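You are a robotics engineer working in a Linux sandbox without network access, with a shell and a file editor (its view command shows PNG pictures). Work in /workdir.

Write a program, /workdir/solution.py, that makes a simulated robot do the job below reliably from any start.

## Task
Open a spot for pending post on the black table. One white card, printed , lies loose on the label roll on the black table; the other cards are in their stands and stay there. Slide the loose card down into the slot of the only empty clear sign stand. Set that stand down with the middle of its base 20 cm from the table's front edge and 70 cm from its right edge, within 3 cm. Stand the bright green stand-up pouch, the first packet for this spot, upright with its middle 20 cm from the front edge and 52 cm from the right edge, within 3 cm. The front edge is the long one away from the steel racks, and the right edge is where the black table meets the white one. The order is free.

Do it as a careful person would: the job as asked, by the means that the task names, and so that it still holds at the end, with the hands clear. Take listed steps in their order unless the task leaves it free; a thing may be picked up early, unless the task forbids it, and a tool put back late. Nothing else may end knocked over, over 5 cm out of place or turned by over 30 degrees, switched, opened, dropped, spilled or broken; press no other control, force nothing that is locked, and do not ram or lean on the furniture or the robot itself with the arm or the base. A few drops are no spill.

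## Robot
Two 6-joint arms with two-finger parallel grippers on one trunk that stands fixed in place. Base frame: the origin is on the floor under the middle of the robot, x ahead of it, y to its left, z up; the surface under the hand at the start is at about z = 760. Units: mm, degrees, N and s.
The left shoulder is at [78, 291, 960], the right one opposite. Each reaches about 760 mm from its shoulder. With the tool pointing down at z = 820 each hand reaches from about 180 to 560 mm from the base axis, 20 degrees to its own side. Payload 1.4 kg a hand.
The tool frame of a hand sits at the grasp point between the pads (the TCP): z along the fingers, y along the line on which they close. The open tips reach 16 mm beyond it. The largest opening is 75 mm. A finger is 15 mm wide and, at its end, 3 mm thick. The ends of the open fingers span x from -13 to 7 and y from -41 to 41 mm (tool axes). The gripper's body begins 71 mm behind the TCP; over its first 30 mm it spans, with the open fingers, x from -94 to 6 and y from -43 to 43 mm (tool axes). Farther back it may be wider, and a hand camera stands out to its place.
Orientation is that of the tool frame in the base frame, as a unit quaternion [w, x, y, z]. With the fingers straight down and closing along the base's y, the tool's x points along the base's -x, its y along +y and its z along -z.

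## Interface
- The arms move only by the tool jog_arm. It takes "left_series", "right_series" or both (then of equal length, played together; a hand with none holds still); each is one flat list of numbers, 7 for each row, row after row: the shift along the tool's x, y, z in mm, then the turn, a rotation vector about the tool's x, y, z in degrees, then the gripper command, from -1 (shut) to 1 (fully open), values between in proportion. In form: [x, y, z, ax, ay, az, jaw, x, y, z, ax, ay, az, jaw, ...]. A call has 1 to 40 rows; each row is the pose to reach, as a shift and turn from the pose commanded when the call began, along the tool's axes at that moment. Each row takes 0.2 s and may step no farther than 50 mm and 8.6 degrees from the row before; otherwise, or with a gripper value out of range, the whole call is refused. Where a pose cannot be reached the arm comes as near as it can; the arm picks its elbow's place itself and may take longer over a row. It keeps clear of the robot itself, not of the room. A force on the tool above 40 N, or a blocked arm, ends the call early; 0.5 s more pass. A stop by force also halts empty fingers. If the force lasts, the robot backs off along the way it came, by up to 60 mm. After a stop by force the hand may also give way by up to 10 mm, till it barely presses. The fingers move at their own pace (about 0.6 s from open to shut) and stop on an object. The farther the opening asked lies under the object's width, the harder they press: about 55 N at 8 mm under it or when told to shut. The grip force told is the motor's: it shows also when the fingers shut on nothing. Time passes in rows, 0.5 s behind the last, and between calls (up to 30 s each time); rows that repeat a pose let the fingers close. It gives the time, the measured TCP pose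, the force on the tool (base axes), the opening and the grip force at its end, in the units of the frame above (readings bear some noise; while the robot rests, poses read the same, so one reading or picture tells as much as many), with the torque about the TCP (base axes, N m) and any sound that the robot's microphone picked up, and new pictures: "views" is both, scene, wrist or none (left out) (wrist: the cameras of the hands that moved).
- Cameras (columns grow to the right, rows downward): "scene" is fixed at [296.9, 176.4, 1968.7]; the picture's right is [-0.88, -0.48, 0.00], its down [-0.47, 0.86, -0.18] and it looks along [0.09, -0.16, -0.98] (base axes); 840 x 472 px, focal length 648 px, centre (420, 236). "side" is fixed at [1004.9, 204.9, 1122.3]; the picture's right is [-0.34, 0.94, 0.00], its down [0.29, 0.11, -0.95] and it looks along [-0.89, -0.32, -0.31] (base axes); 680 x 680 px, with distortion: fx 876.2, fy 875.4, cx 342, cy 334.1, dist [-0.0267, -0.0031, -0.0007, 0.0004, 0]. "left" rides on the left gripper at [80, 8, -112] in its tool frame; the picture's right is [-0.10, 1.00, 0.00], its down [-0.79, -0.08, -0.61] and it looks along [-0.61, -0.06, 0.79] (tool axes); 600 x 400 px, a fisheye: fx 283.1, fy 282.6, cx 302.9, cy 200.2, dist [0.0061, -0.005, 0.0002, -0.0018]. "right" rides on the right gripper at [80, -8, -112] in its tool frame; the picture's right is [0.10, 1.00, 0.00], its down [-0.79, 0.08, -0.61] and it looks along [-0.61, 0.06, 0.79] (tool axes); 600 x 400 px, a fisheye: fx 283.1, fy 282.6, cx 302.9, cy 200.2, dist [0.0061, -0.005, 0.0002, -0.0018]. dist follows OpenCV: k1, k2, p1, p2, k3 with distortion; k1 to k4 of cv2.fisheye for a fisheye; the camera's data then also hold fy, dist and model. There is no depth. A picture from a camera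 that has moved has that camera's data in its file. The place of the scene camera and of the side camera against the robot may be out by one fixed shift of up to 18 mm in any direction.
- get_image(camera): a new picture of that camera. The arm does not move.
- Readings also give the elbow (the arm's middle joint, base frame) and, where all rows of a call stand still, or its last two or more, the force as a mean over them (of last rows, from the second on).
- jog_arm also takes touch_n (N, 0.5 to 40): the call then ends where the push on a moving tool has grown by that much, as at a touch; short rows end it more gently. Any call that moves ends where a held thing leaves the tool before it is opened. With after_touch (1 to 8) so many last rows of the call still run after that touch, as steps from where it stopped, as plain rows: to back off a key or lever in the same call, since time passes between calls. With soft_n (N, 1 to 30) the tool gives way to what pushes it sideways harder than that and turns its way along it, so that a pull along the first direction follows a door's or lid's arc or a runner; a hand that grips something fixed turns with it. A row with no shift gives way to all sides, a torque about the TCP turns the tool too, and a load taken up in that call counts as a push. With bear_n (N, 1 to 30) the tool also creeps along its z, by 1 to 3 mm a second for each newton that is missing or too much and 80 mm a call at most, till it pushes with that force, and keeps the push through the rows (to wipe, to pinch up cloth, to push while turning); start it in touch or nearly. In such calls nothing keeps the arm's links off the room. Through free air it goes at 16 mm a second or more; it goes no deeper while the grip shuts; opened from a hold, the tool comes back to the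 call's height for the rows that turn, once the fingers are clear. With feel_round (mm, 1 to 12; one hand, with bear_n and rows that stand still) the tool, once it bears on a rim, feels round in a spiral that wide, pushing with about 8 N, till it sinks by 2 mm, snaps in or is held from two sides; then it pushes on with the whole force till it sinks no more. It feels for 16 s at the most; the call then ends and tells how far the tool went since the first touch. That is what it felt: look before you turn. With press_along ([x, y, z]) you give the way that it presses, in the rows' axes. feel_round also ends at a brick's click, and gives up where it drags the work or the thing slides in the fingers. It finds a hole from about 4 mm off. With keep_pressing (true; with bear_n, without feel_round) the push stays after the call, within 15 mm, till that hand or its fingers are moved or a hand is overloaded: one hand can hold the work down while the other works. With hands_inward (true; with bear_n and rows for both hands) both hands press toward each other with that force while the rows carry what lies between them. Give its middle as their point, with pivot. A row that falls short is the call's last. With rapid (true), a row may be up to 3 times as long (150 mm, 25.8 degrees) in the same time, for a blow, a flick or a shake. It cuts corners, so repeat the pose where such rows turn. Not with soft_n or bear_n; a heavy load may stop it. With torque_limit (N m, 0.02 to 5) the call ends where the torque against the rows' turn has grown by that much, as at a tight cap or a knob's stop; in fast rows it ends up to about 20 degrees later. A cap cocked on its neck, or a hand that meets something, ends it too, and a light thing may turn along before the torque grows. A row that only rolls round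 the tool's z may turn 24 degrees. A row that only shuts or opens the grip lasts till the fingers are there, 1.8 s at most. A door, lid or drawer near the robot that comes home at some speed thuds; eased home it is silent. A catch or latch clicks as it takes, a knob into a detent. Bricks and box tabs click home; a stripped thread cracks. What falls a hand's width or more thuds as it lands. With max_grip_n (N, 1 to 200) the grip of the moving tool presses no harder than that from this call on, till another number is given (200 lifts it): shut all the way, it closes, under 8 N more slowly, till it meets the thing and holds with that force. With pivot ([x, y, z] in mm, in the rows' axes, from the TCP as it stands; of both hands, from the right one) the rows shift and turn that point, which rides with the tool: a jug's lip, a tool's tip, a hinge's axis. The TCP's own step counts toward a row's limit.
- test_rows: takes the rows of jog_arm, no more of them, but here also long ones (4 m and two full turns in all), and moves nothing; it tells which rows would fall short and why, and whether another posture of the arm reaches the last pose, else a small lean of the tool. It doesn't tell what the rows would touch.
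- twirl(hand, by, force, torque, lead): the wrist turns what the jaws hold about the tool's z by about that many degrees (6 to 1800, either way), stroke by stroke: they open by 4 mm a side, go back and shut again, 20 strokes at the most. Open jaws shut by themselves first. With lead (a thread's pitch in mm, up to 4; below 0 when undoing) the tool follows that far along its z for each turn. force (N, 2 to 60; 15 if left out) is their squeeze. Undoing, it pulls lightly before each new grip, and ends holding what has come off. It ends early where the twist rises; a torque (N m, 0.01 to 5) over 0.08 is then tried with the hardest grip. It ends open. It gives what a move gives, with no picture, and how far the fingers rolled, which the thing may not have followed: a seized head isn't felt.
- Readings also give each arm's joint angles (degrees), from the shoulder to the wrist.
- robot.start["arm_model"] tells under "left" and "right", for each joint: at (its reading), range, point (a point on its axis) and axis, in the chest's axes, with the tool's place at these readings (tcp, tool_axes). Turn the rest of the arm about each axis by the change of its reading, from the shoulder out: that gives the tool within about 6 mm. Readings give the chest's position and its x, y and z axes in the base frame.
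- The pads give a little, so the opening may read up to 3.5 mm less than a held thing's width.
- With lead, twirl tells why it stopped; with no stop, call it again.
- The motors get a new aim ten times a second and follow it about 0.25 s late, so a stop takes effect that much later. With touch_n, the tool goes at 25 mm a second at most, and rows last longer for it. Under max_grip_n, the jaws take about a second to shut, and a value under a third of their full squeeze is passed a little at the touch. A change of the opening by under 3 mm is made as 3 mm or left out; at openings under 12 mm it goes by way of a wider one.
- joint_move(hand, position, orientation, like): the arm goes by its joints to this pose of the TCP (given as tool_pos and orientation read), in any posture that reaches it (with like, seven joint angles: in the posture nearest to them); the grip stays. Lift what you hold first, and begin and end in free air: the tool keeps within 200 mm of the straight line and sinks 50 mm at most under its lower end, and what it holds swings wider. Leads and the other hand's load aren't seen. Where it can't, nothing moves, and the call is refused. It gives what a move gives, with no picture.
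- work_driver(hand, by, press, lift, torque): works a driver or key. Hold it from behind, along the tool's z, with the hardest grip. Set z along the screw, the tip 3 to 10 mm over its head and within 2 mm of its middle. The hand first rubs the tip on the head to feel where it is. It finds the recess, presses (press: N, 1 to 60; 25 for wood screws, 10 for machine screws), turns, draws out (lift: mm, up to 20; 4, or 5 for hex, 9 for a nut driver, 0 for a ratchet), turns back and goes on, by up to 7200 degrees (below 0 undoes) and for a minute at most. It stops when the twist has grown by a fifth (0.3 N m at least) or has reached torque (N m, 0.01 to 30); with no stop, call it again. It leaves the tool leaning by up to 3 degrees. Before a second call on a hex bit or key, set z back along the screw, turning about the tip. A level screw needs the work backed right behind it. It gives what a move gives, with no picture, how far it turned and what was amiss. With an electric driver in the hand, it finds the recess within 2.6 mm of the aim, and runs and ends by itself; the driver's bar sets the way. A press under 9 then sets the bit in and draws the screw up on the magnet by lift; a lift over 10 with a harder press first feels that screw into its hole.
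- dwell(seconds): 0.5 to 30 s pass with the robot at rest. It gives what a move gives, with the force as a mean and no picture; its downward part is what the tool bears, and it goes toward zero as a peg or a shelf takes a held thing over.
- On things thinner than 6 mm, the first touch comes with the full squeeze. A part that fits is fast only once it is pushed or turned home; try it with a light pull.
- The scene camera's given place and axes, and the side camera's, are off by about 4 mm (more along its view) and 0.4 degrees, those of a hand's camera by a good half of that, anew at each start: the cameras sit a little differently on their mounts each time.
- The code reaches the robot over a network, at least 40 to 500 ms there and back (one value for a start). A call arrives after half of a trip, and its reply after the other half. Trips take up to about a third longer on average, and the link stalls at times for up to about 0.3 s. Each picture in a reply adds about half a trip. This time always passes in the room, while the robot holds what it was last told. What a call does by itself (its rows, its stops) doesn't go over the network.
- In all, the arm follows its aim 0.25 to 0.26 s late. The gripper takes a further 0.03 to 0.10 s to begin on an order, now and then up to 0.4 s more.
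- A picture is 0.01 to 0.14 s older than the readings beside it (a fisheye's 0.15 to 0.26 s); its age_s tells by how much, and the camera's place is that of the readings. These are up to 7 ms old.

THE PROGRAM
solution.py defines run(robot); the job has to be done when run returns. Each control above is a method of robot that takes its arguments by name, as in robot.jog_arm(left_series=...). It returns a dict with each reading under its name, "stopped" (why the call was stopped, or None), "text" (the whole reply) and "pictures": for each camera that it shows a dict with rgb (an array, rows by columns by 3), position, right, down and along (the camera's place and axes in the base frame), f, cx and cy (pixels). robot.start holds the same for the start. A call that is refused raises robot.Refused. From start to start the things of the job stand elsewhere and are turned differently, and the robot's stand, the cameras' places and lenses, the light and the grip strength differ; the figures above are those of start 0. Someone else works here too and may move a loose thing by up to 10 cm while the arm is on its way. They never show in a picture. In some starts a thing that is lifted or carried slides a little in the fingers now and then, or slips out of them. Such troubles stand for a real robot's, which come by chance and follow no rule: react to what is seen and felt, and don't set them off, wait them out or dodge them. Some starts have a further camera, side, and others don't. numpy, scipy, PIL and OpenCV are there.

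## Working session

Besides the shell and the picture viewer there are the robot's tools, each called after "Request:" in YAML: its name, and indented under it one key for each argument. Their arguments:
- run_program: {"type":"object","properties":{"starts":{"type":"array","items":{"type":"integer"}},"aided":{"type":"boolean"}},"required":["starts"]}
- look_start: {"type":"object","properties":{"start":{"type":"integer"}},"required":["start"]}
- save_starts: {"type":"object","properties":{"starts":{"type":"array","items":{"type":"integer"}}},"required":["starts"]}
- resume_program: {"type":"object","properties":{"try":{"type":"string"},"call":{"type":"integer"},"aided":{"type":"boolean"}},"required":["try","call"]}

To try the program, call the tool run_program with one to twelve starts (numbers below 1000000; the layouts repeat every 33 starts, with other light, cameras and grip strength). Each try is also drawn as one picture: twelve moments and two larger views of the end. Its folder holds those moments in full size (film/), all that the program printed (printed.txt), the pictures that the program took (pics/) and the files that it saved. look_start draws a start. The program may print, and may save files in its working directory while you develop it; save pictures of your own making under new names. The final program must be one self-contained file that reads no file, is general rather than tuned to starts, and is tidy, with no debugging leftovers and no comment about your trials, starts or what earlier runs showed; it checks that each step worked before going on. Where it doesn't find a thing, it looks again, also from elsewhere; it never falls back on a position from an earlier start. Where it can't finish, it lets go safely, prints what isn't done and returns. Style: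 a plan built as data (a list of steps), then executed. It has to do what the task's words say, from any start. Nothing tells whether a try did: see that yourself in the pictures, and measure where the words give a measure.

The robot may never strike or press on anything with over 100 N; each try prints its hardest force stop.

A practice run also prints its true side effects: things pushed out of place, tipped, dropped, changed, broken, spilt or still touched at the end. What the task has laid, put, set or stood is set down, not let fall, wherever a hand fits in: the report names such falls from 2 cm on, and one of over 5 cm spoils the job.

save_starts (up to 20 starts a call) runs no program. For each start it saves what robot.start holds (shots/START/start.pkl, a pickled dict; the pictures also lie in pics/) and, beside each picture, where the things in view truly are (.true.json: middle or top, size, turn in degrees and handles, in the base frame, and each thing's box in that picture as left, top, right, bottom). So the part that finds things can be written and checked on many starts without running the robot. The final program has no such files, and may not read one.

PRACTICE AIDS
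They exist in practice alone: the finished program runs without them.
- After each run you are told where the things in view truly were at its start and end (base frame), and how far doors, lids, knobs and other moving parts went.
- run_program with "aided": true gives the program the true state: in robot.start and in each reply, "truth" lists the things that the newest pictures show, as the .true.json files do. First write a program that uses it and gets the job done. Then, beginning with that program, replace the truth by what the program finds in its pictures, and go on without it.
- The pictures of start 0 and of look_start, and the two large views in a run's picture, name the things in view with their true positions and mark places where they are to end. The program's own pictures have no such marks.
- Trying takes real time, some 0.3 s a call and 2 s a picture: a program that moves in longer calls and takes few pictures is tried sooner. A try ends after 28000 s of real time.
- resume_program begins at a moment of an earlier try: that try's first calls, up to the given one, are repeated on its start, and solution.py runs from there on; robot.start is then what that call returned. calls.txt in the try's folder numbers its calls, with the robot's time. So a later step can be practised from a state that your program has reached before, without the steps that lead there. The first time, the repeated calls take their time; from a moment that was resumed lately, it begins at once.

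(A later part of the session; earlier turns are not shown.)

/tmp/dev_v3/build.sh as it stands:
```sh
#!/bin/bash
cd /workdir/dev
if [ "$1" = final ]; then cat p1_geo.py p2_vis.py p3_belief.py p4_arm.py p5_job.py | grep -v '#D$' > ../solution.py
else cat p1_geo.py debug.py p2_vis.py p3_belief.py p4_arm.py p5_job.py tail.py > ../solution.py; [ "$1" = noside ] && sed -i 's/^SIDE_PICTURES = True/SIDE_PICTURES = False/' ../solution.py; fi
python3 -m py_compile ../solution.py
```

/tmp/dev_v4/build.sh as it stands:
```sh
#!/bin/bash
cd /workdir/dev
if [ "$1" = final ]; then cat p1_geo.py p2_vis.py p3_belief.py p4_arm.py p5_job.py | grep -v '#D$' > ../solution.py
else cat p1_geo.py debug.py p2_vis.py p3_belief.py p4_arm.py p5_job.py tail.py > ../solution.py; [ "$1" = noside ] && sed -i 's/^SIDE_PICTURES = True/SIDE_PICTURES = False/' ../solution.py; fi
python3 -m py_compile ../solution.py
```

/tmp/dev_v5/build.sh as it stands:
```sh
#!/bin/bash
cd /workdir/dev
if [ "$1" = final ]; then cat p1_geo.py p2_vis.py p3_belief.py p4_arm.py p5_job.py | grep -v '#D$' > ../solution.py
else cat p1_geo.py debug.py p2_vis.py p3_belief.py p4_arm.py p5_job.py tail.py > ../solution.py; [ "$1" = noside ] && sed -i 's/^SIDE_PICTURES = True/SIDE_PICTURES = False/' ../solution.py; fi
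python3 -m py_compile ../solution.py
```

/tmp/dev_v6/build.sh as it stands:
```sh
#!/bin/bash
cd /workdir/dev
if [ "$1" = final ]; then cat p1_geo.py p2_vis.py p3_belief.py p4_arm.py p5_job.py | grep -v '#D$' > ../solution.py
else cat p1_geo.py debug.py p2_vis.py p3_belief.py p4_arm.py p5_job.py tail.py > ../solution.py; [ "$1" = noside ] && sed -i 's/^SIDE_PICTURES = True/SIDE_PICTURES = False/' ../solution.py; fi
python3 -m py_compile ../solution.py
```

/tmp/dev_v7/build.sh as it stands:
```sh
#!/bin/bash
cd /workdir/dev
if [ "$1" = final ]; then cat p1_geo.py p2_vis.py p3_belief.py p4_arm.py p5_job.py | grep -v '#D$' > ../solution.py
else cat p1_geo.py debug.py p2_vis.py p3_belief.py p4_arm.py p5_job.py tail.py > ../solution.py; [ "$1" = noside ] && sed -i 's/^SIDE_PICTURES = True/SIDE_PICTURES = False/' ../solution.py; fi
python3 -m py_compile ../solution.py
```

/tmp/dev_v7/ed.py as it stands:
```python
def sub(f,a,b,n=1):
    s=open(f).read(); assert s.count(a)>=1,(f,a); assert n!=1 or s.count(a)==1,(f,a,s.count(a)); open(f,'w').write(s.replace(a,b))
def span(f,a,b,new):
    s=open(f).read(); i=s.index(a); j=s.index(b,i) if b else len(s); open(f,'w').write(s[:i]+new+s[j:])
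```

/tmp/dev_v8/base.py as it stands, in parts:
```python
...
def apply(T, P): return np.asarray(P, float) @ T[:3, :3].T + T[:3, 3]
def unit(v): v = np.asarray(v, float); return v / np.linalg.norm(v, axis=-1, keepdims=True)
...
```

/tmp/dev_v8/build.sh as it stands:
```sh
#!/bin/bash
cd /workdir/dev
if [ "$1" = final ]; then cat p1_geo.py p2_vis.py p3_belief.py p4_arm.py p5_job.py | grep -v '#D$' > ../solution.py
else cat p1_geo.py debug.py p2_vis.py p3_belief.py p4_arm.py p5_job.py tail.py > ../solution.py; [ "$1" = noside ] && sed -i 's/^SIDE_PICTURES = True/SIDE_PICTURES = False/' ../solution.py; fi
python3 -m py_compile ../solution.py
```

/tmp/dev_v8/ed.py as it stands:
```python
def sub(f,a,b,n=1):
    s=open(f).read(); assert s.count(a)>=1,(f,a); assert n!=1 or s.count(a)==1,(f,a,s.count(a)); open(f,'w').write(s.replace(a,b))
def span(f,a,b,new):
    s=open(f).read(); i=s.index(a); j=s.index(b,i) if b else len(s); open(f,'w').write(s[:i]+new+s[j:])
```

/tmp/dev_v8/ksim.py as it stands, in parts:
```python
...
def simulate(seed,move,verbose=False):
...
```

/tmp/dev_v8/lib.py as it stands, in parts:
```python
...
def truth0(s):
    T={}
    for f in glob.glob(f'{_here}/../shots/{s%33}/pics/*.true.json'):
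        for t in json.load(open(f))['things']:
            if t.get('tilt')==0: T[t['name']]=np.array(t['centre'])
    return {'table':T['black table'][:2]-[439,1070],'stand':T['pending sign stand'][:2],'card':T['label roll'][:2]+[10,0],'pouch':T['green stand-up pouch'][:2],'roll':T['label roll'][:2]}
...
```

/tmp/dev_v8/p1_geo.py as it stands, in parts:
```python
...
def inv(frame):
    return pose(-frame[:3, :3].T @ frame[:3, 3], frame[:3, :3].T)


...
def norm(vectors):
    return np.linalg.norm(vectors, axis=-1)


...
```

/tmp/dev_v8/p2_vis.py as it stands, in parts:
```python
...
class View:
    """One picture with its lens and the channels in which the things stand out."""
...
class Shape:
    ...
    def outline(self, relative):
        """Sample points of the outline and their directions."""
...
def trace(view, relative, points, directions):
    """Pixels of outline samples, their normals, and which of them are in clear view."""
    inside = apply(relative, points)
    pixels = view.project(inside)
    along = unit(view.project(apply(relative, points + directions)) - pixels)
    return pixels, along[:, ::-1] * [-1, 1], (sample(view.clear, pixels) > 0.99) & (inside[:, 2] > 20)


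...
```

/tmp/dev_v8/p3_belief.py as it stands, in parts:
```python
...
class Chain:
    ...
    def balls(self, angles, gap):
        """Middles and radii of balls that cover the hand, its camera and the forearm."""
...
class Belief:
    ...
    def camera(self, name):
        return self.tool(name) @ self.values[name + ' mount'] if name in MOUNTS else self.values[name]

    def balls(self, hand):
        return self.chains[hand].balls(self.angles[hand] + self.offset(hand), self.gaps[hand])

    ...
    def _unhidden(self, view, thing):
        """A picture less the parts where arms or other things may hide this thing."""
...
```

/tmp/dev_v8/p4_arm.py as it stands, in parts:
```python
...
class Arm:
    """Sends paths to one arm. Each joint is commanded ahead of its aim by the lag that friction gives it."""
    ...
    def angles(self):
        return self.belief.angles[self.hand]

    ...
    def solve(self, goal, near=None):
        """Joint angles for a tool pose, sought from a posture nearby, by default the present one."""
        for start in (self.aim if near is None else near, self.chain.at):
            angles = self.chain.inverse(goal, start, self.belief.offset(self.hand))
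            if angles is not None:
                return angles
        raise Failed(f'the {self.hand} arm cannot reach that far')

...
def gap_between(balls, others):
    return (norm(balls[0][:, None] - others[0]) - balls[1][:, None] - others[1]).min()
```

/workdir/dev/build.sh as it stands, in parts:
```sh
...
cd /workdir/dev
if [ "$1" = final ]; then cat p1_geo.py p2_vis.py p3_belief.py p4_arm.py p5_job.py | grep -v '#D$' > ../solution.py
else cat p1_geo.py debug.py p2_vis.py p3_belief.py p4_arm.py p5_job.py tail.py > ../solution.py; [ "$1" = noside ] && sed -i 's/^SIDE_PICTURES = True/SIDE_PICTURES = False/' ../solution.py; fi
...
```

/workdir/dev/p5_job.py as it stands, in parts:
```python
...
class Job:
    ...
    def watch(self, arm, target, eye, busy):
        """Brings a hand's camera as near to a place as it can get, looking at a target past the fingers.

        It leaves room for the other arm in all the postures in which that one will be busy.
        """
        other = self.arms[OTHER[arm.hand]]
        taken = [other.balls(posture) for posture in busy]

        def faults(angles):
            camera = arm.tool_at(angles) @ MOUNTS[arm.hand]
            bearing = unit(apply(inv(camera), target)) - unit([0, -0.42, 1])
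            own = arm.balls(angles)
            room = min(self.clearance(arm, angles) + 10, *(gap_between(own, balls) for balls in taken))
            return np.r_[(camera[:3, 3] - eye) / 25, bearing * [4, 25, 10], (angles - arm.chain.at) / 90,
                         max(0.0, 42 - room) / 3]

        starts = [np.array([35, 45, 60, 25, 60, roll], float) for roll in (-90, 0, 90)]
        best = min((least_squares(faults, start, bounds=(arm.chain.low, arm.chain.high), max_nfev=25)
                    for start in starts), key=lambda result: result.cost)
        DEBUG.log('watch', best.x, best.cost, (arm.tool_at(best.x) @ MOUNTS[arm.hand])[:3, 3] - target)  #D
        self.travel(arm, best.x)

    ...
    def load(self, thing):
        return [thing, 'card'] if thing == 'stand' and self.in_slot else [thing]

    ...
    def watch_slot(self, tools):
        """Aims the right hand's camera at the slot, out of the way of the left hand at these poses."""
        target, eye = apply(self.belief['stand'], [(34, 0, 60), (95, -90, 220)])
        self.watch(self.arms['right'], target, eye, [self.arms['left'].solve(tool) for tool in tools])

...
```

```bash
cd /workdir/dev; cat > w3.py <<'E'
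from lib import *
DEBUG.keep=False
res=[]
for f in sys.argv[1:]:
  for seed,(vals,hold,ang,gaps),tools in pickle.load(open(f'/tmp/wp_{f}.pkl','rb')):
    st=pickle.load(open(f'../shots/{seed%33}/start.pkl','rb'))
    class Rob: start=st
    j=Job(Rob()); B=j.belief; B.values,B.holder,B.angles,B.gaps=vals,hold,ang,gaps
    for a in j.arms.values(): a.aim=ang[a.hand]
    got={}
    def follow(self,path,gap=None,**o): got['q']=path[-1]; got['n']=len(path)
    Arm.follow=follow; t=time.time()
    try: j.watch_slot(tools)
    except Failed as e: print(seed,'FAILED',e); continue
    t=time.time()-t; arm=j.arms['right']; q=got['q']; B.angles['right']=q; cam=B.camera('right')
    v=View('right',st['pictures']['right'],15.)
    angs=[];vis=[]
    for tool in tools:
        B.angles['left']=j.arms['left'].solve(tool); e=apply(inv(B['card']),cam[:3,3]); angs.append(np.degrees(np.arccos(unit(e)[2])))
        rel=inv(cam)@B['card']; vis.append(trace(B._unhidden(v,'card'),rel,*B.shapes['card'].outline(rel))[2].mean())
    room=min(gap_between(arm.balls(q),j.arms['left'].balls(j.arms['left'].solve(tl))) for tl in tools)
    p=apply(inv(B['stand']),cam[:3,3]); res.append((max(angs),norm(p-[34,0,60]),min(vis),room,t))
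    if max(angs)>66 or res[-1][1]>300 or min(vis)<.7 or room<30: print(seed,truth0(seed)['table']+[200,700],p.round(),np.round(res[-1],2),q.round())
print(np.percentile(res,[0,10,50,90,100],axis=0).round(2))
E
python3 w3.py 0 33 > /tmp/a.txt & python3 w3.py 66 99 > /tmp/b.txt; wait; cat /tmp/a.txt /tmp/b.txt
```

```text
0 [490. 160.] [  54. -102.  254.] [ 56.72 220.3    0.54  93.32   0.46] [ 24.  74.  34.  35.  58. 112.]
1 [440. 160.] [ 152. -161.  210.] [ 46.36 249.45   0.56  40.93   0.49] [ 33.  45.  63.  35.  40. -96.]
2 [540. 160.] [ 118. -156.  245.] [ 48.71 256.03   0.54  40.89   0.55] [ 31.  56.  44.  32.  45. -96.]
3 [440. 160.] [ 67. -97. 229.] [ 54.05 197.21   0.54  89.5    0.54] [ 26.  70.  38.  38.  49. 110.]
4 [540. 210.] [ 106. -169.  234.] [ 52.75 252.68   0.51  40.95   0.6 ] [ 34.  66.  30.  24.  39. -93.]
5 [490. 110.] [  45. -111.  222.] [ 61.16 196.64   0.53  81.57   0.52] [19. 70. 45. 25. 45. 96.]
6 [490. 160.] [ 111. -163.  240.] [ 50.94 255.06   0.54  40.93   0.51] [ 36.  44.  63.  28.  57. -86.]
7 [490. 160.] [ 117. -159.  252.] [ 49.04 263.2    0.54  40.72   0.48] [  33.   60.   33.   53.   42. -111.]
8 [540. 160.] [  97. -184.  235.] [ 56.16 261.96   0.51  40.54   0.42] [  29.   55.   42.   47.   47. -115.]
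9 [540. 160.] [  70. -191.  241.] [ 61.56 265.46   0.5   40.61   0.44] [ 33.  52.  57.  18.  53. -92.]
10 [540. 160.] [ 102. -173.  251.] [ 53.21 266.32   0.52  40.7    0.54] [  28.   62.   36.   43.   37. -115.]
11 [490. 110.] [ 124. -159.  224.] [ 48.82 245.62   0.54  40.96   0.46] [ 30.  49.  58.  36.  42. -95.]
12 [440. 160.] [ 148. -165.  210.] [ 47.59 250.33   0.54  40.75   0.48] [ 33.  43.  67.  32.  44. -93.]
13 [440. 210.] [  25. -102.  246.] [ 64.03 212.33   0.53  76.84   0.45] [ 30.  66.  45.  23.  56. 100.]
14 [490. 110.] [ 134. -151.  220.] [ 45.94 241.11   0.54  41.02   0.45] [  27.   52.   49.   45.   42. -103.]
15 [540. 160.] [  88. -184.  236.] [ 57.94 260.14   0.52  40.43   0.5 ] [ 30.  48.  56.  26.  45. -95.]
16 [490. 110.] [ 31. -89. 234.] [ 62.52 195.69   0.53  63.79   0.71] [22. 68. 44. 29. 51. 92.]
17 [540. 210.] [ 115. -159.  242.] [ 49.63 254.7    0.54  40.94   0.48] [ 36.  65.  31.  32.  52. -94.]
18 [440. 210.] [  41. -111.  264.] [ 59.93 232.91   0.54  42.51   0.49] [ 30.  58.  51.  25.  54. 101.]
19 [490. 110.] [ 118. -159.  244.] [ 49.23 257.14   0.54  40.84   0.45] [  27.   49.   55.   41.   36. -111.]
20 [490. 160.] [ 117. -156.  247.] [ 48.91 256.6    0.54  40.84   0.63] [ 38.  44.  62.  27.  57. -85.]
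21 [440. 160.] [ 159. -182.  230.] [ 47.12 278.18   0.56  40.46   0.47] [ 31.  45.  59.  29.  38. -86.]
22 [540. 110.] [  97. -186.  236.] [ 56.31 263.55   0.51  40.49   0.42] [  26.   54.   45.   49.   43. -115.]
23 [490. 160.] [  62. -106.  222.] [ 56.59 195.67   0.53  89.63   0.65] [ 24.  81.  26.  33.  50. 114.]
24 [490. 160.] [  40. -107.  258.] [ 60.09 225.35   0.53  86.8    0.43] [ 22.  69.  43.  21.  56. 112.]
25 [540. 110.] [  97. -177.  233.] [ 55.46 255.79   0.51  40.9    0.61] [ 26.  45.  59.  29.  46. -88.]
26 [440. 160.] [  31. -100.  255.] [ 61.86 218.77   0.52  41.25   0.71] [25. 56. 59. 30. 50. 95.]
27 [540. 160.] [ 112. -163.  237.] [ 50.93 253.27   0.54  40.93   0.49] [ 30.  59.  44.  32.  44. -95.]
28 [490. 160.] [ 46. -97. 219.] [ 60.07 186.77   0.53  70.62   0.64] [ 24.  79.  30.  31.  49. 109.]
29 [490. 160.] [ 106. -170.  236.] [ 52.9  255.45   0.52  40.65   0.56] [ 31.  48.  61.  28.  43. -94.]
30 [490. 160.] [  92. -182.  232.] [ 57.24 256.66   0.5   40.77   0.52] [ 34.  49.  55.  28.  48. -87.]
31 [490. 110.] [ 49. -96. 251.] [ 57.75 213.98   0.54  78.33   0.47] [ 19.  71.  37.  29.  52. 100.]
32 [540. 210.] [ 112. -173.  239.] [ 51.98 261.34   0.51  40.75   0.5 ] [  36.   66.   31.   43.   47. -111.]
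33 [490. 160.] [ 125. -158.  241.] [ 47.9  257.25   0.54  40.65   0.48] [  34.   63.   26.   69.   54. -106.]
34 [440. 160.] [ 64. -92. 223.] [ 54.71 189.67   0.55  81.42   0.48] [ 26.  71.  44.  32.  48. 107.]
35 [540. 160.] [ 104. -166.  237.] [ 52.58 252.78   0.53  40.77   0.45] [ 30.  58.  41.  36.  36. -97.]
36 [440. 160.] [ 67. -96. 222.] [ 54.33 191.36   0.55  45.68   0.52] [ 27.  75.  37.  36.  46. 106.]
37 [540. 210.] [ 112. -171.  243.] [ 51.52 262.49   0.53  40.82   0.5 ] [  32.   67.   23.   50.   45. -115.]
38 [490. 110.] [ 61. -96. 235.] [ 55.36 201.7    0.54  87.35   0.55] [ 20.  74.  32.  31.  51. 109.]
39 [490. 160.] [ 120. -155.  239.] [ 48.49 251.4    0.54  40.74   0.47] [ 36.  45.  62.  27.  54. -84.]
40 [490. 160.] [ 122. -155.  240.] [ 48.1  253.18   0.54  40.78   0.68] [ 35.  44.  64.  28.  51. -90.]
41 [540. 160.] [ 108. -162.  252.] [ 51.1  262.15   0.53  40.83   0.98] [ 34.  53.  54.  23.  47. -95.]
42 [540. 160.] [ 112. -160.  250.] [ 50.13 260.39   0.54  40.84   0.56] [  29.   67.   22.   50.   42. -108.]
43 [540. 160.] [ 111. -160.  235.] [ 50.79 249.88   0.53  40.86   0.6 ] [ 31.  60.  34.  37.  45. -92.]
44 [490. 110.] [ 122. -160.  231.] [ 48.9  250.16   0.53  40.84   0.44] [ 27.  45.  63.  33.  46. -96.]
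45 [440. 160.] [  30. -118.  272.] [ 62.29 242.69   0.51  41.13   0.63] [26. 53. 61. 34. 55. 97.]
46 [440. 210.] [ 156. -172.  223.] [ 46.43 266.32   0.58  40.32   0.7 ] [ 36.  45.  65.  27.  40. -94.]
47 [490. 110.] [  51. -112.  279.] [ 57.28 246.71   0.53  73.82   0.41] [ 18.  57.  59.  24.  55. 104.]
48 [540. 160.] [ 117. -155.  233.] [ 49.14 246.83   0.55  40.89   0.51] [ 32.  61.  32.  37.  49. -89.]
49 [490. 110.] [ 114. -166.  239.] [ 50.8  256.94   0.53  40.84   0.43] [ 31.  46.  62.  33.  49. -93.]
50 [540. 210.] [ 117. -170.  238.] [ 50.82 259.87   0.53  40.75   0.47] [  33.   67.   25.   50.   49. -112.]
51 [440. 210.] [ 163. -161.  208.] [ 45.33 253.75   0.58  40.64   0.51] [  35.   57.   51.   34.   28. -109.]
52 [490. 110.] [ 129. -149.  246.] [ 45.95 257.     0.54  40.75   0.49] [ 31.  44.  61.  37.  46. -99.]
53 [490. 160.] [ 27. -95. 265.] [ 61.95 226.55   0.52  40.62   0.45] [ 25.  60.  55.  14.  62. 111.]
54 [440. 160.] [ 146. -158.  218.] [ 45.81 249.66   0.55  39.93   0.52] [  30.   46.   62.   38.   31. -105.]
55 [540. 110.] [-103.  -81.  198.] [105.73 210.44   0.27  35.78   0.43] [26. 47. 62. 36. 90. 65.]
56 [490. 160.] [ 111. -165.  236.] [ 51.44 253.62   0.54  40.71   0.54] [ 35.  47.  61.  27.  46. -91.]
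57 [490. 160.] [  93. -181.  239.] [ 56.18 261.45   0.5   40.74   0.59] [ 35.  44.  63.  27.  55. -87.]
58 [540. 110.] [ 123. -184.  227.] [ 52.71 263.97   0.53  40.63   0.55] [ 24.  47.  63.  29.  40. -97.]
59 [440. 160.] [  42. -101.  224.] [ 60.98 192.57   0.54  54.09   0.69] [ 25.  66.  52.  27.  47. 101.]
60 [540. 160.] [ 111. -160.  252.] [ 50.16 261.17   0.54  40.87   0.79] [ 32.  49.  55.  25.  46. -99.]
61 [490. 160.] [ 105. -172.  235.] [ 53.34 255.37   0.52  40.58   0.58] [ 34.  43.  64.  26.  42. -98.]
62 [490. 160.] [ 115. -160.  242.] [ 49.91 255.81   0.54  40.68   0.63] [ 35.  45.  64.  28.  48. -90.]
63 [490. 160.] [ 121. -152.  246.] [ 47.75 255.58   0.54  40.82   0.48] [ 34.  50.  47.  35.  50. -91.]
64 [490. 110.] [ 117. -164.  224.] [ 50.68 246.56   0.52  40.88   0.45] [ 28.  47.  61.  33.  43. -93.]
65 [540. 210.] [  71. -192.  248.] [ 60.77 271.19   0.5   40.73   0.46] [ 37.  51.  55.  16.  56. -94.]
[[ 45.33 186.77   0.27  35.78   0.41]
 [ 47.35 196.92   0.51  40.56   0.44]
 [ 52.28 253.45   0.53  40.84   0.5 ]
 [ 61.36 263.38   0.55  79.88   0.66]
 [105.73 278.18   0.58  93.32   0.98]]
66 [490. 160.] [ 111. -167.  238.] [ 51.56 255.95   0.52  40.78   0.54] [ 34.  44.  63.  29.  52. -86.]
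67 [440. 160.] [  47. -112.  252.] [ 59.17 222.87   0.54  41.03   0.54] [ 27.  59.  59.  22.  51. 109.]
68 [540. 160.] [  76. -185.  248.] [ 59.06 266.95   0.5   40.64   0.49] [ 31.  48.  59.  23.  43. -98.]
69 [440. 160.] [ 127. -157.  233.] [ 47.64 251.52   0.54  40.87   0.43] [ 38.  41.  69.  31.  51. -91.]
70 [540. 210.] [ 120. -168.  237.] [ 50.03 258.95   0.53  40.87   0.51] [  33.   59.   44.   36.   49. -110.]
71 [490. 110.] [ 123. -157.  240.] [ 48.18 254.68   0.54  40.98   0.36] [ 29.  45.  61.  36.  47. -99.]
72 [490. 160.] [ 109. -166.  239.] [ 51.81 255.     0.52  40.87   0.53] [ 36.  44.  63.  28.  55. -86.]
73 [490. 160.] [ 17. -94. 257.] [ 64.8  219.02   0.53  60.71   0.46] [28. 65. 44. 24. 60. 99.]
74 [540. 160.] [  99. -171.  253.] [ 53.47 265.34   0.51  40.78   0.47] [ 33.  49.  55.  23.  50. -97.]
75 [540. 160.] [ 110. -161.  249.] [ 50.58 260.13   0.54  40.84   0.71] [  30.   61.   36.   43.   39. -107.]
76 [540. 160.] [  76. -188.  248.] [ 59.35 269.24   0.5   40.56   0.57] [ 30.  49.  61.  24.  47. -96.]
77 [490. 110.] [ 134. -145.  227.] [ 45.04 242.77   0.55  41.06   0.51] [  28.   54.   49.   44.   33. -112.]
78 [440. 160.] [  32. -126.  261.] [ 62.72 237.2    0.53  41.23   0.48] [ 22.  61.  55.  29.  48. 100.]
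79 [440. 210.] [ 129. -166.  244.] [ 47.92 265.98   0.54  40.78   0.59] [  36.   44.   65.   29.   38. -110.]
80 [490. 110.] [ 129. -157.  210.] [ 49.02 237.     0.55  40.83   0.46] [ 25.  54.  50.  43.  34. -98.]
81 [540. 160.] [ 115. -155.  233.] [ 49.61 246.51   0.54  40.93   0.48] [ 33.  67.  22.  39.  50. -81.]
82 [490. 110.] [ 117. -166.  242.] [ 50.23 259.83   0.53  40.91   0.43] [ 29.  43.  62.  42.  45. -97.]
83 [540. 210.] [  66. -196.  246.] [ 62.41 271.74   0.5   40.58   0.46] [ 36.  52.  56.  19.  50. -95.]
84 [440. 210.] [ 104. -173.  240.] [ 53.38 259.24   0.53  40.67   0.46] [ 42.  43.  63.  28.  55. -84.]
85 [490. 110.] [ 116. -168.  224.] [ 51.47 248.32   0.53  40.83   0.42] [ 27.  47.  60.  35.  47. -96.]
86 [490. 160.] [ 112. -171.  244.] [ 51.45 262.84   0.52  40.58   0.45] [  33.   60.   35.   54.   46. -106.]
87 [440. 160.] [  47. -107.  229.] [ 59.85 200.5    0.54  62.97   0.52] [ 25.  69.  49.  34.  48. 102.]
88 [540. 110.] [ 117. -154.  252.] [ 48.47 260.03   0.54  40.75   0.48] [  24.   56.   43.   47.   43. -109.]
89 [490. 160.] [  99. -175.  241.] [ 54.39 260.17   0.5   40.8    0.47] [ 33.  44.  64.  28.  55. -86.]
90 [490. 160.] [  50. -105.  254.] [ 57.91 220.85   0.54  94.37   0.44] [ 22.  68.  44.  19.  57. 109.]
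91 [540. 110.] [ 110. -161.  238.] [ 50.95 252.44   0.54  40.86   0.45] [  26.   50.   55.   27.   42. -100.]
92 [440. 160.] [  53. -102.  255.] [ 56.99 221.24   0.55  40.8    0.52] [ 27.  59.  58.  26.  52. 103.]
93 [540. 160.] [  97. -183.  239.] [ 55.72 263.65   0.52  40.55   0.44] [  29.   60.   32.   53.   49. -114.]
94 [490. 160.] [ 107. -167.  239.] [ 52.26 255.36   0.54  40.86   0.48] [ 35.  47.  62.  26.  54. -86.]
95 [490. 160.] [ 116. -158.  240.] [ 49.39 253.16   0.54  40.89   0.46] [ 34.  46.  63.  26.  58. -89.]
96 [490. 160.] [ 106. -198.  228.] [ 57.19 269.78   0.52  40.51   0.71] [  31.   46.   65.   26.   42. -103.]
97 [490. 110.] [ 121. -166.  215.] [ 51.5  243.07   0.48  40.98   0.76] [ 28.  48.  59.  36.  41. -90.]
98 [540. 210.] [ 126. -158.  247.] [ 47.52 261.41   0.54  40.86   0.63] [  34.   66.   25.   50.   46. -115.]
99 [490. 160.] [ 113. -164.  240.] [ 50.73 255.81   0.54  40.81   0.97] [ 36.  43.  62.  27.  55. -85.]
100 [440. 160.] [ 62. -93. 231.] [ 54.93 196.92   0.55  41.12   0.79] [ 27.  69.  41.  37.  50. 102.]
101 [540. 160.] [  93. -176.  250.] [ 55.1  265.69   0.52  40.72   0.51] [ 30.  48.  59.  22.  52. -95.]
102 [440. 160.] [ 142. -157.  223.] [ 45.72 250.28   0.55  40.41   0.81] [  32.   43.   66.   29.   31. -105.]
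103 [540. 210.] [  99. -198.  229.] [ 58.44 268.49   0.51  40.54   0.49] [ 32.  55.  49.  28.  43. -97.]
104 [490. 110.] [ 125. -165.  204.] [ 51.68 237.07   0.44  40.96   0.62] [ 28.  52.  53.  40.  41. -92.]
105 [490. 160.] [ 102. -172.  232.] [ 53.86 252.12   0.51  40.87   0.94] [ 33.  46.  61.  26.  45. -88.]
106 [490. 160.] [  98. -175.  242.] [ 54.61 260.73   0.51  40.81   0.57] [ 35.  46.  63.  27.  56. -85.]
107 [540. 160.] [  76. -192.  247.] [ 59.96 270.98   0.5   40.6    0.53] [  29.   49.   61.   21.   42. -106.]
108 [540. 160.] [ 110. -166.  237.] [ 51.7  254.47   0.53  40.44   0.53] [  29.   62.   29.   39.   39. -103.]
109 [540. 160.] [  90. -183.  242.] [ 56.77 263.57   0.51  40.72   0.59] [  30.   55.   50.   25.   39. -100.]
110 [490. 110.] [ 117. -172.  211.] [ 53.46 243.03   0.48  40.85   0.73] [ 27.  49.  59.  36.  45. -86.]
111 [440. 160.] [ 60. -98. 228.] [ 56.06 196.04   0.55  41.5    0.63] [ 28.  68.  51.  23.  50. 102.]
112 [440. 210.] [ 155. -180.  224.] [ 47.9  271.61   0.56  40.44   0.5 ] [ 33.  53.  49.  32.  30. -93.]
113 [490. 110.] [ 121. -166.  201.] [ 53.05 234.48   0.44  41.     0.43] [ 28.  53.  52.  37.  34. -94.]
114 [540. 160.] [ 114. -158.  232.] [ 50.14 246.68   0.53  40.92   0.48] [ 33.  68.  22.  42.  47. -88.]
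115 [490. 110.] [ 127. -161.  202.] [ 50.99 234.04   0.39  41.18   0.62] [ 27.  54.  50.  41.  40. -93.]
116 [540. 210.] [ 121. -165.  240.] [ 49.4  259.18   0.53  40.75   0.47] [  35.   64.   29.   50.   50. -107.]
117 [440. 210.] [ 150. -173.  226.] [ 47.1  266.17   0.56  40.69   0.48] [  37.   45.   67.   24.   41. -105.]
118 [490. 110.] [ 37. -87. 230.] [ 61.08 191.4    0.54  63.86   0.76] [ 21.  70.  44.  27.  52. 100.]
119 [490. 160.] [ 104. -207.  232.] [ 58.35 278.15   0.5   40.02   0.78] [ 29.  48.  60.  30.  42. -95.]
120 [440. 160.] [  19. -131.  271.] [ 65.15 248.94   0.38  41.08   0.49] [25. 56. 59. 32. 49. 99.]
121 [540. 110.] [ 118. -167.  241.] [ 50.13 260.3    0.52  40.71   0.42] [  24.   53.   48.   48.   52. -113.]
122 [490. 160.] [ 109. -165.  244.] [ 51.36 258.07   0.54  40.87   0.49] [ 36.  44.  63.  27.  56. -85.]
123 [490. 160.] [  90. -185.  241.] [ 57.11 265.01   0.51  40.48   0.46] [ 35.  43.  66.  29.  55. -87.]
124 [540. 110.] [  98. -174.  238.] [ 54.61 256.66   0.52  40.99   0.44] [ 28.  45.  61.  26.  55. -85.]
125 [440. 160.] [  46. -110.  260.] [ 58.82 228.84   0.55  40.98   0.55] [25. 59. 60. 38. 51. 97.]
126 [540. 160.] [ 108. -164.  247.] [ 51.35 259.56   0.53  40.81   0.46] [ 30.  50.  57.  30.  44. -97.]
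127 [490. 160.] [ 105. -167.  247.] [ 52.26 260.47   0.53  41.     0.5 ] [  31.   46.   61.   32.   42. -105.]
128 [490. 160.] [ 123. -157.  238.] [ 48.22 252.95   0.54  40.85   0.45] [ 34.  43.  62.  28.  53. -87.]
129 [490. 160.] [ 113. -162.  238.] [ 50.6  253.7    0.54  40.85   0.46] [ 33.  50.  53.  27.  42. -98.]
130 [490. 110.] [ 52. -96. 230.] [ 57.89 195.77   0.54  79.97   0.49] [ 21.  75.  33.  40.  53. 113.]
131 [540. 210.] [  93. -178.  250.] [ 55.34 266.43   0.51  40.84   0.47] [ 35.  54.  50.  24.  52. -94.]
[[ 45.04 191.4    0.38  40.02   0.36]
 [ 48.05 221.04   0.5   40.55   0.44]
 [ 52.26 255.59   0.53  40.85   0.49]
 [ 59.6  267.72   0.55  41.21   0.74]
 [ 65.15 278.15   0.56  94.37   0.97]]
```

```bash
cd /workdir/dev; python3 - <<'E'
from ed import *
sub('p5_job.py',"""        starts = [np.array([35, 45, 60, 25, 60, roll], float) for roll in (-90, 0, 90)]
""","""        starts = [np.array([*bend, 30, 50, roll], float)
                  for bend in ((35, 45, 60), (22, 50, 55), (25, 62, 38)) for roll in (-95, 100)]
""")
sub('w3.py',"min(vis)<.7","min(vis)<.45")
E
python3 w3.py 0 33 > /tmp/a.txt & python3 w3.py 66 99 > /tmp/b.txt; wait; cat /tmp/a.txt /tmp/b.txt
cat > w4.py <<'E'
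from ksim import *
probs=[]
def ws(self,tools):
    B=self.belief
    probs.append((seed,copy.deepcopy((B.values,B.holder,B.angles,B.gaps)),tools)); raise KeyboardInterrupt
Job.watch_slot=ws
a=int(sys.argv[1])
for seed in range(a+330,a+330+33*35,33):
    try: simulate(seed,'noise')
    except KeyboardInterrupt: pass
pickle.dump(probs,open(f'/tmp/wp_h{a}.pkl','wb')); print(len(probs))
E
python3 w4.py 22 & python3 w4.py 25; wait
python3 w3.py h22 > /tmp/a.txt & python3 w3.py h25 > /tmp/b.txt; wait; cat /tmp/a.txt /tmp/b.txt
```

```text
[[ 43.91 188.22   0.5   40.4    0.79]
 [ 46.75 198.37   0.52  40.69   0.87]
 [ 53.98 241.34   0.54  41.01   0.91]
 [ 60.21 259.7    0.55  89.94   1.07]
 [ 65.3  264.54   0.55  99.19   1.29]]
[[ 44.46 188.29   0.51  39.99   0.82]
 [ 47.78 194.35   0.52  40.72   0.85]
 [ 53.49 238.53   0.54  40.98   0.92]
 [ 59.78 261.19   0.55  89.17   1.02]
 [ 64.95 269.22   0.56 101.28   1.49]]
35
35
814 [540. 110.] [ 115. -168.  209.] [ 53.38 238.9    0.44  40.32   0.99] [ 24.  53.  48.  38.  38. -89.]
[[ 47.2  212.14   0.44  40.32   0.81]
 [ 48.05 233.89   0.51  40.64   0.85]
 [ 52.11 252.5    0.53  40.8    0.92]
 [ 56.76 261.61   0.54  66.63   1.  ]
 [ 59.32 265.15   0.55 108.06   1.06]]
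[[ 48.32 203.44   0.47  40.11   0.79]
 [ 49.79 217.17   0.51  40.58   0.89]
 [ 54.24 250.04   0.52  40.78   0.93]
 [ 59.29 262.68   0.54  54.73   0.96]
 [ 64.03 264.97   0.55  96.87   0.98]]
```

```bash
cd /workdir; dev/build.sh final; diff /tmp/solution_024.py solution.py; cp solution.py /tmp/solution_027.py; rm -rf /tmp/dev_v9; cp -r dev /tmp/dev_v9
```

```text
1229c1229,1230
<         starts = [np.array([35, 45, 60, 25, 60, roll], float) for roll in (-90, 0, 90)]
---
>         starts = [np.array([*bend, 30, 50, roll], float)
>                   for bend in ((35, 45, 60), (22, 50, 55), (25, 62, 38)) for roll in (-95, 100)]
```

Request:
run_program:
  starts: [4010,4011,4012,4013,4014,4015,4016,4017,4018,4019,4020,4021]

```text
start 4010: the program ran to its end; ended at 134 s after 91 calls; force stops 0; side effects: none; picture: runs/027_start4010/film.png
truly, at the start (base frame, mm): status card middle [560.0, -70.0, 828.0], turned 90.0 degrees; pending sign stand slot top [607.0, 90.0, 767.0], turned 90.0 degrees; pending sign stand middle [525.0, 90.0, 786.0], turned 90.0 degrees; black table middle [779.0, 580.0, 380.0], turned -90.0 degrees; green stand-up pouch middle [449.0, -127.0, 830.0], turned -90.0 degrees; label roll middle [550.0, -70.0, 793.0], turned -90.0 degrees; small kraft pending parcel middle [655.0, -390.0, 795.0], turned -88.0 degrees
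truly, at the end (base frame, mm): status card middle [602.0, 205.0, 793.0], turned 88.0 degrees; pending sign stand slot top [624.0, 205.0, 767.0], turned 88.0 degrees; pending sign stand middle [542.0, 208.0, 786.0], turned 88.0 degrees; black table middle [779.0, 580.0, 380.0], turned -90.0 degrees; green stand-up pouch middle [539.0, 25.0, 828.0]
Done.

start 4011: the program ran to its end; ended at 145 s after 91 calls; force stops 0; side effects: none; picture: runs/027_start4011/film.png
truly, at the start (base frame, mm): status card middle [460.0, -70.0, 828.0], turned 90.0 degrees; pending sign stand slot top [414.0, 76.0, 767.0], turned 90.0 degrees; pending sign stand middle [332.0, 76.0, 786.0], turned 90.0 degrees; black table middle [679.0, 580.0, 380.0], turned -90.0 degrees; green stand-up pouch middle [327.0, -110.0, 830.0], turned -90.0 degrees; label roll middle [450.0, -70.0, 793.0], turned -90.0 degrees; small kraft pending parcel middle [555.0, -390.0, 795.0], turned -88.0 degrees
truly, at the end (base frame, mm): status card middle [499.0, 205.0, 793.0], turned 90.0 degrees; pending sign stand slot top [520.0, 204.0, 767.0], turned 90.0 degrees; pending sign stand middle [438.0, 205.0, 786.0], turned 90.0 degrees; black table middle [679.0, 580.0, 380.0], turned -90.0 degrees; green stand-up pouch middle [439.0, 30.0, 828.0]; small kraft pending parcel middle [555.0, -390.0, 795.0], turned -88.0 degrees
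Done.

start 4012: the program ran to its end; ended at 222 s after 116 calls; force stops 0; side effects: none; picture: runs/027_start4012/film.png
truly, at the start (base frame, mm): status card middle [510.0, -170.0, 828.0], turned 90.0 degrees; pending sign stand slot top [519.0, -6.0, 767.0], turned 90.0 degrees; pending sign stand middle [437.0, -6.0, 786.0], turned 90.0 degrees; black table middle [729.0, 480.0, 380.0], turned -90.0 degrees; green stand-up pouch middle [402.0, -159.0, 830.0], turned -90.0 degrees; label roll middle [500.0, -170.0, 793.0], turned -90.0 degrees; small kraft pending parcel middle [605.0, -490.0, 795.0], turned -88.0 degrees
truly, at the end (base frame, mm): status card middle [553.0, 111.0, 793.0], turned 90.0 degrees; pending sign stand slot top [574.0, 112.0, 767.0], turned 90.0 degrees; pending sign stand middle [492.0, 112.0, 786.0], turned 90.0 degrees; black table middle [729.0, 480.0, 380.0], turned -90.0 degrees; green stand-up pouch middle [478.0, -76.0, 828.0]
Done.

start 4013: the program ran to its end; ended at 200 s after 129 calls; force stops 0; side effects: none; picture: runs/027_start4013/film.png
truly, at the start (base frame, mm): status card middle [510.0, -120.0, 828.0], turned 90.0 degrees; pending sign stand slot top [502.0, 30.0, 767.0], turned 90.0 degrees; pending sign stand middle [420.0, 30.0, 786.0], turned 90.0 degrees; black table middle [729.0, 530.0, 380.0], turned -90.0 degrees; green stand-up pouch middle [423.0, -207.0, 830.0], turned -90.0 degrees; label roll middle [500.0, -120.0, 793.0], turned -90.0 degrees; small kraft pending parcel middle [605.0, -440.0, 795.0], turned -88.0 degrees
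truly, at the end (base frame, mm): status card middle [551.0, 160.0, 793.0], turned 91.0 degrees; pending sign stand slot top [572.0, 160.0, 767.0], turned 91.0 degrees; pending sign stand middle [490.0, 159.0, 786.0], turned 91.0 degrees; black table middle [729.0, 530.0, 380.0], turned -90.0 degrees; green stand-up pouch middle [485.0, -26.0, 828.0]
Trouble: the pouch slid in the fingers
Trouble: the pouch slid in the fingers
Done.

start 4014: the program ran to its end; ended at 138 s after 97 calls; force stops 0; side effects: none; picture: runs/027_start4014/film.png
truly, at the start (base frame, mm): status card middle [460.0, -120.0, 828.0], turned 90.0 degrees; pending sign stand slot top [422.0, 45.0, 767.0], turned 90.0 degrees; pending sign stand middle [340.0, 45.0, 786.0], turned 90.0 degrees; black table middle [679.0, 530.0, 380.0], turned -90.0 degrees; green stand-up pouch middle [293.0, -134.0, 830.0], turned -90.0 degrees; label roll middle [450.0, -120.0, 793.0], turned -90.0 degrees; small kraft pending parcel middle [555.0, -440.0, 795.0], turned -88.0 degrees; status card middle [738.0, -85.0, 793.0], turned -90.0 degrees
truly, at the end (base frame, mm): status card middle [501.0, 159.0, 793.0], turned 91.0 degrees; pending sign stand slot top [523.0, 158.0, 767.0], turned 91.0 degrees; pending sign stand middle [440.0, 157.0, 786.0], turned 91.0 degrees; black table middle [679.0, 530.0, 380.0], turned -90.0 degrees; green stand-up pouch middle [435.0, -13.0, 828.0]; small kraft pending parcel middle [555.0, -440.0, 795.0], turned -88.0 degrees
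Done.

start 4015: the program ran to its end; ended at 148 s after 92 calls; force stops 0; side effects: none; picture: runs/027_start4015/film.png
truly, at the start (base frame, mm): status card middle [560.0, -170.0, 828.0], turned 90.0 degrees; pending sign stand slot top [550.0, 5.0, 767.0], turned 90.0 degrees; pending sign stand middle [468.0, 5.0, 786.0], turned 90.0 degrees; black table middle [779.0, 480.0, 380.0], turned -90.0 degrees; green stand-up pouch middle [466.0, -265.0, 830.0], turned -90.0 degrees; label roll middle [550.0, -170.0, 793.0], turned -90.0 degrees
truly, at the end (base frame, mm): status card middle [607.0, 105.0, 793.0], turned 89.0 degrees; pending sign stand slot top [628.0, 103.0, 767.0], turned 89.0 degrees; pending sign stand middle [546.0, 104.0, 786.0], turned 89.0 degrees; black table middle [779.0, 480.0, 380.0], turned -90.0 degrees; green stand-up pouch middle [536.0, -82.0, 828.0]
Done.

start 4016: the program ran to its end; ended at 128 s after 91 calls; force stops 0; side effects: none; picture: runs/027_start4016/film.png
truly, at the start (base frame, mm): status card middle [510.0, -120.0, 828.0], turned 90.0 degrees; pending sign stand slot top [563.0, 36.0, 767.0], turned 90.0 degrees; pending sign stand middle [481.0, 36.0, 786.0], turned 90.0 degrees; black table middle [729.0, 530.0, 380.0], turned -90.0 degrees; green stand-up pouch middle [424.0, -206.0, 830.0], turned -90.0 degrees; label roll middle [500.0, -120.0, 793.0], turned -90.0 degrees; small kraft pending parcel middle [605.0, -440.0, 795.0], turned -88.0 degrees
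truly, at the end (base frame, mm): status card middle [554.0, 157.0, 793.0], turned 90.0 degrees; pending sign stand slot top [575.0, 157.0, 767.0], turned 90.0 degrees; pending sign stand middle [493.0, 156.0, 786.0], turned 90.0 degrees; black table middle [729.0, 530.0, 380.0], turned -90.0 degrees; green stand-up pouch middle [488.0, -30.0, 828.0]; small kraft pending parcel middle [605.0, -440.0, 795.0], turned -88.0 degrees
Done.

start 4017: the program ran to its end; ended at 168 s after 93 calls; force stops 0; side effects: none; picture: runs/027_start4017/film.png
truly, at the start (base frame, mm): status card middle [510.0, -120.0, 828.0], turned 90.0 degrees; pending sign stand slot top [458.0, 20.0, 767.0], turned 90.0 degrees; pending sign stand middle [376.0, 20.0, 786.0], turned 90.0 degrees; black table middle [729.0, 530.0, 380.0], turned -90.0 degrees; green stand-up pouch middle [362.0, -212.0, 830.0], turned -90.0 degrees; label roll middle [500.0, -120.0, 793.0], turned -90.0 degrees; small kraft pending parcel middle [605.0, -440.0, 795.0], turned -88.0 degrees
truly, at the end (base frame, mm): status card middle [550.0, 159.0, 793.0], turned 90.0 degrees; pending sign stand slot top [571.0, 158.0, 767.0], turned 90.0 degrees; pending sign stand middle [489.0, 159.0, 786.0], turned 90.0 degrees; black table middle [729.0, 530.0, 380.0], turned -90.0 degrees; green stand-up pouch middle [487.0, -24.0, 828.0]
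Done.

start 4018: the program ran to its end; ended at 172 s after 97 calls; force stops 0; side effects: none; picture: runs/027_start4018/film.png
truly, at the start (base frame, mm): status card middle [560.0, -170.0, 828.0], turned 90.0 degrees; pending sign stand slot top [572.0, 3.0, 767.0], turned 90.0 degrees; pending sign stand middle [490.0, 3.0, 786.0], turned 90.0 degrees; black table middle [779.0, 480.0, 380.0], turned -90.0 degrees; green stand-up pouch middle [438.0, -205.0, 830.0], turned -90.0 degrees; label roll middle [550.0, -170.0, 793.0], turned -90.0 degrees
truly, at the end (base frame, mm): status card middle [602.0, 107.0, 793.0], turned 90.0 degrees; pending sign stand slot top [623.0, 106.0, 767.0], turned 90.0 degrees; pending sign stand middle [541.0, 105.0, 786.0], turned 90.0 degrees; black table middle [779.0, 480.0, 380.0], turned -90.0 degrees; green stand-up pouch middle [536.0, -77.0, 828.0]
Done.

start 4019: the program ran to its end; ended at 166 s after 98 calls; force stops 0; side effects: none; picture: runs/027_start4019/film.png
truly, at the start (base frame, mm): status card middle [460.0, -120.0, 828.0], turned 90.0 degrees; pending sign stand slot top [426.0, 31.0, 767.0], turned 90.0 degrees; pending sign stand middle [344.0, 31.0, 786.0], turned 90.0 degrees; black table middle [679.0, 530.0, 380.0], turned -90.0 degrees; green stand-up pouch middle [295.0, -218.0, 830.0], turned -90.0 degrees; label roll middle [450.0, -120.0, 793.0], turned -90.0 degrees; small kraft pending parcel middle [555.0, -440.0, 795.0], turned -88.0 degrees; status card middle [738.0, -85.0, 793.0], turned -90.0 degrees
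truly, at the end (base frame, mm): status card middle [500.0, 160.0, 793.0], turned 90.0 degrees; pending sign stand slot top [521.0, 159.0, 767.0], turned 90.0 degrees; pending sign stand middle [439.0, 159.0, 786.0], turned 90.0 degrees; black table middle [679.0, 530.0, 380.0], turned -90.0 degrees; green stand-up pouch middle [438.0, -24.0, 828.0]; small kraft pending parcel middle [555.0, -440.0, 795.0], turned -88.0 degrees
Done.

start 4020: the program ran to its end; ended at 160 s after 99 calls; force stops 0; side effects: none; picture: runs/027_start4020/film.png
truly, at the start (base frame, mm): status card middle [560.0, -120.0, 828.0], turned 90.0 degrees; pending sign stand slot top [510.0, 54.0, 767.0], turned 90.0 degrees; pending sign stand middle [428.0, 54.0, 786.0], turned 90.0 degrees; black table middle [779.0, 530.0, 380.0], turned -90.0 degrees; green stand-up pouch middle [404.0, -156.0, 830.0], turned -90.0 degrees; label roll middle [550.0, -120.0, 793.0], turned -90.0 degrees
truly, at the end (base frame, mm): status card middle [601.0, 154.0, 793.0], turned 90.0 degrees; pending sign stand slot top [622.0, 154.0, 767.0], turned 90.0 degrees; pending sign stand middle [540.0, 153.0, 786.0], turned 90.0 degrees; black table middle [779.0, 530.0, 380.0], turned -90.0 degrees; green stand-up pouch middle [528.0, -25.0, 828.0]
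Done.

start 4021: the program ran to its end; ended at 159 s after 90 calls; force stops 0; side effects: none; picture: runs/027_start4021/film.png
truly, at the start (base frame, mm): status card middle [510.0, -120.0, 828.0], turned 90.0 degrees; pending sign stand slot top [533.0, 54.0, 767.0], turned 90.0 degrees; pending sign stand middle [451.0, 54.0, 786.0], turned 90.0 degrees; black table middle [729.0, 530.0, 380.0], turned -90.0 degrees; green stand-up pouch middle [397.0, -180.0, 830.0], turned -90.0 degrees; small kraft pending parcel middle [605.0, -440.0, 795.0], turned -88.0 degrees; label roll middle [500.0, -120.0, 793.0], turned -90.0 degrees; dented exception parcel middle [642.0, -615.0, 791.0], turned -95.0 degrees
truly, at the end (base frame, mm): status card middle [557.0, 155.0, 793.0], turned 89.0 degrees; pending sign stand slot top [578.0, 154.0, 767.0], turned 89.0 degrees; pending sign stand middle [496.0, 155.0, 786.0], turned 89.0 degrees; black table middle [729.0, 530.0, 380.0], turned -90.0 degrees; green stand-up pouch middle [482.0, -22.0, 828.0]
Done.
```

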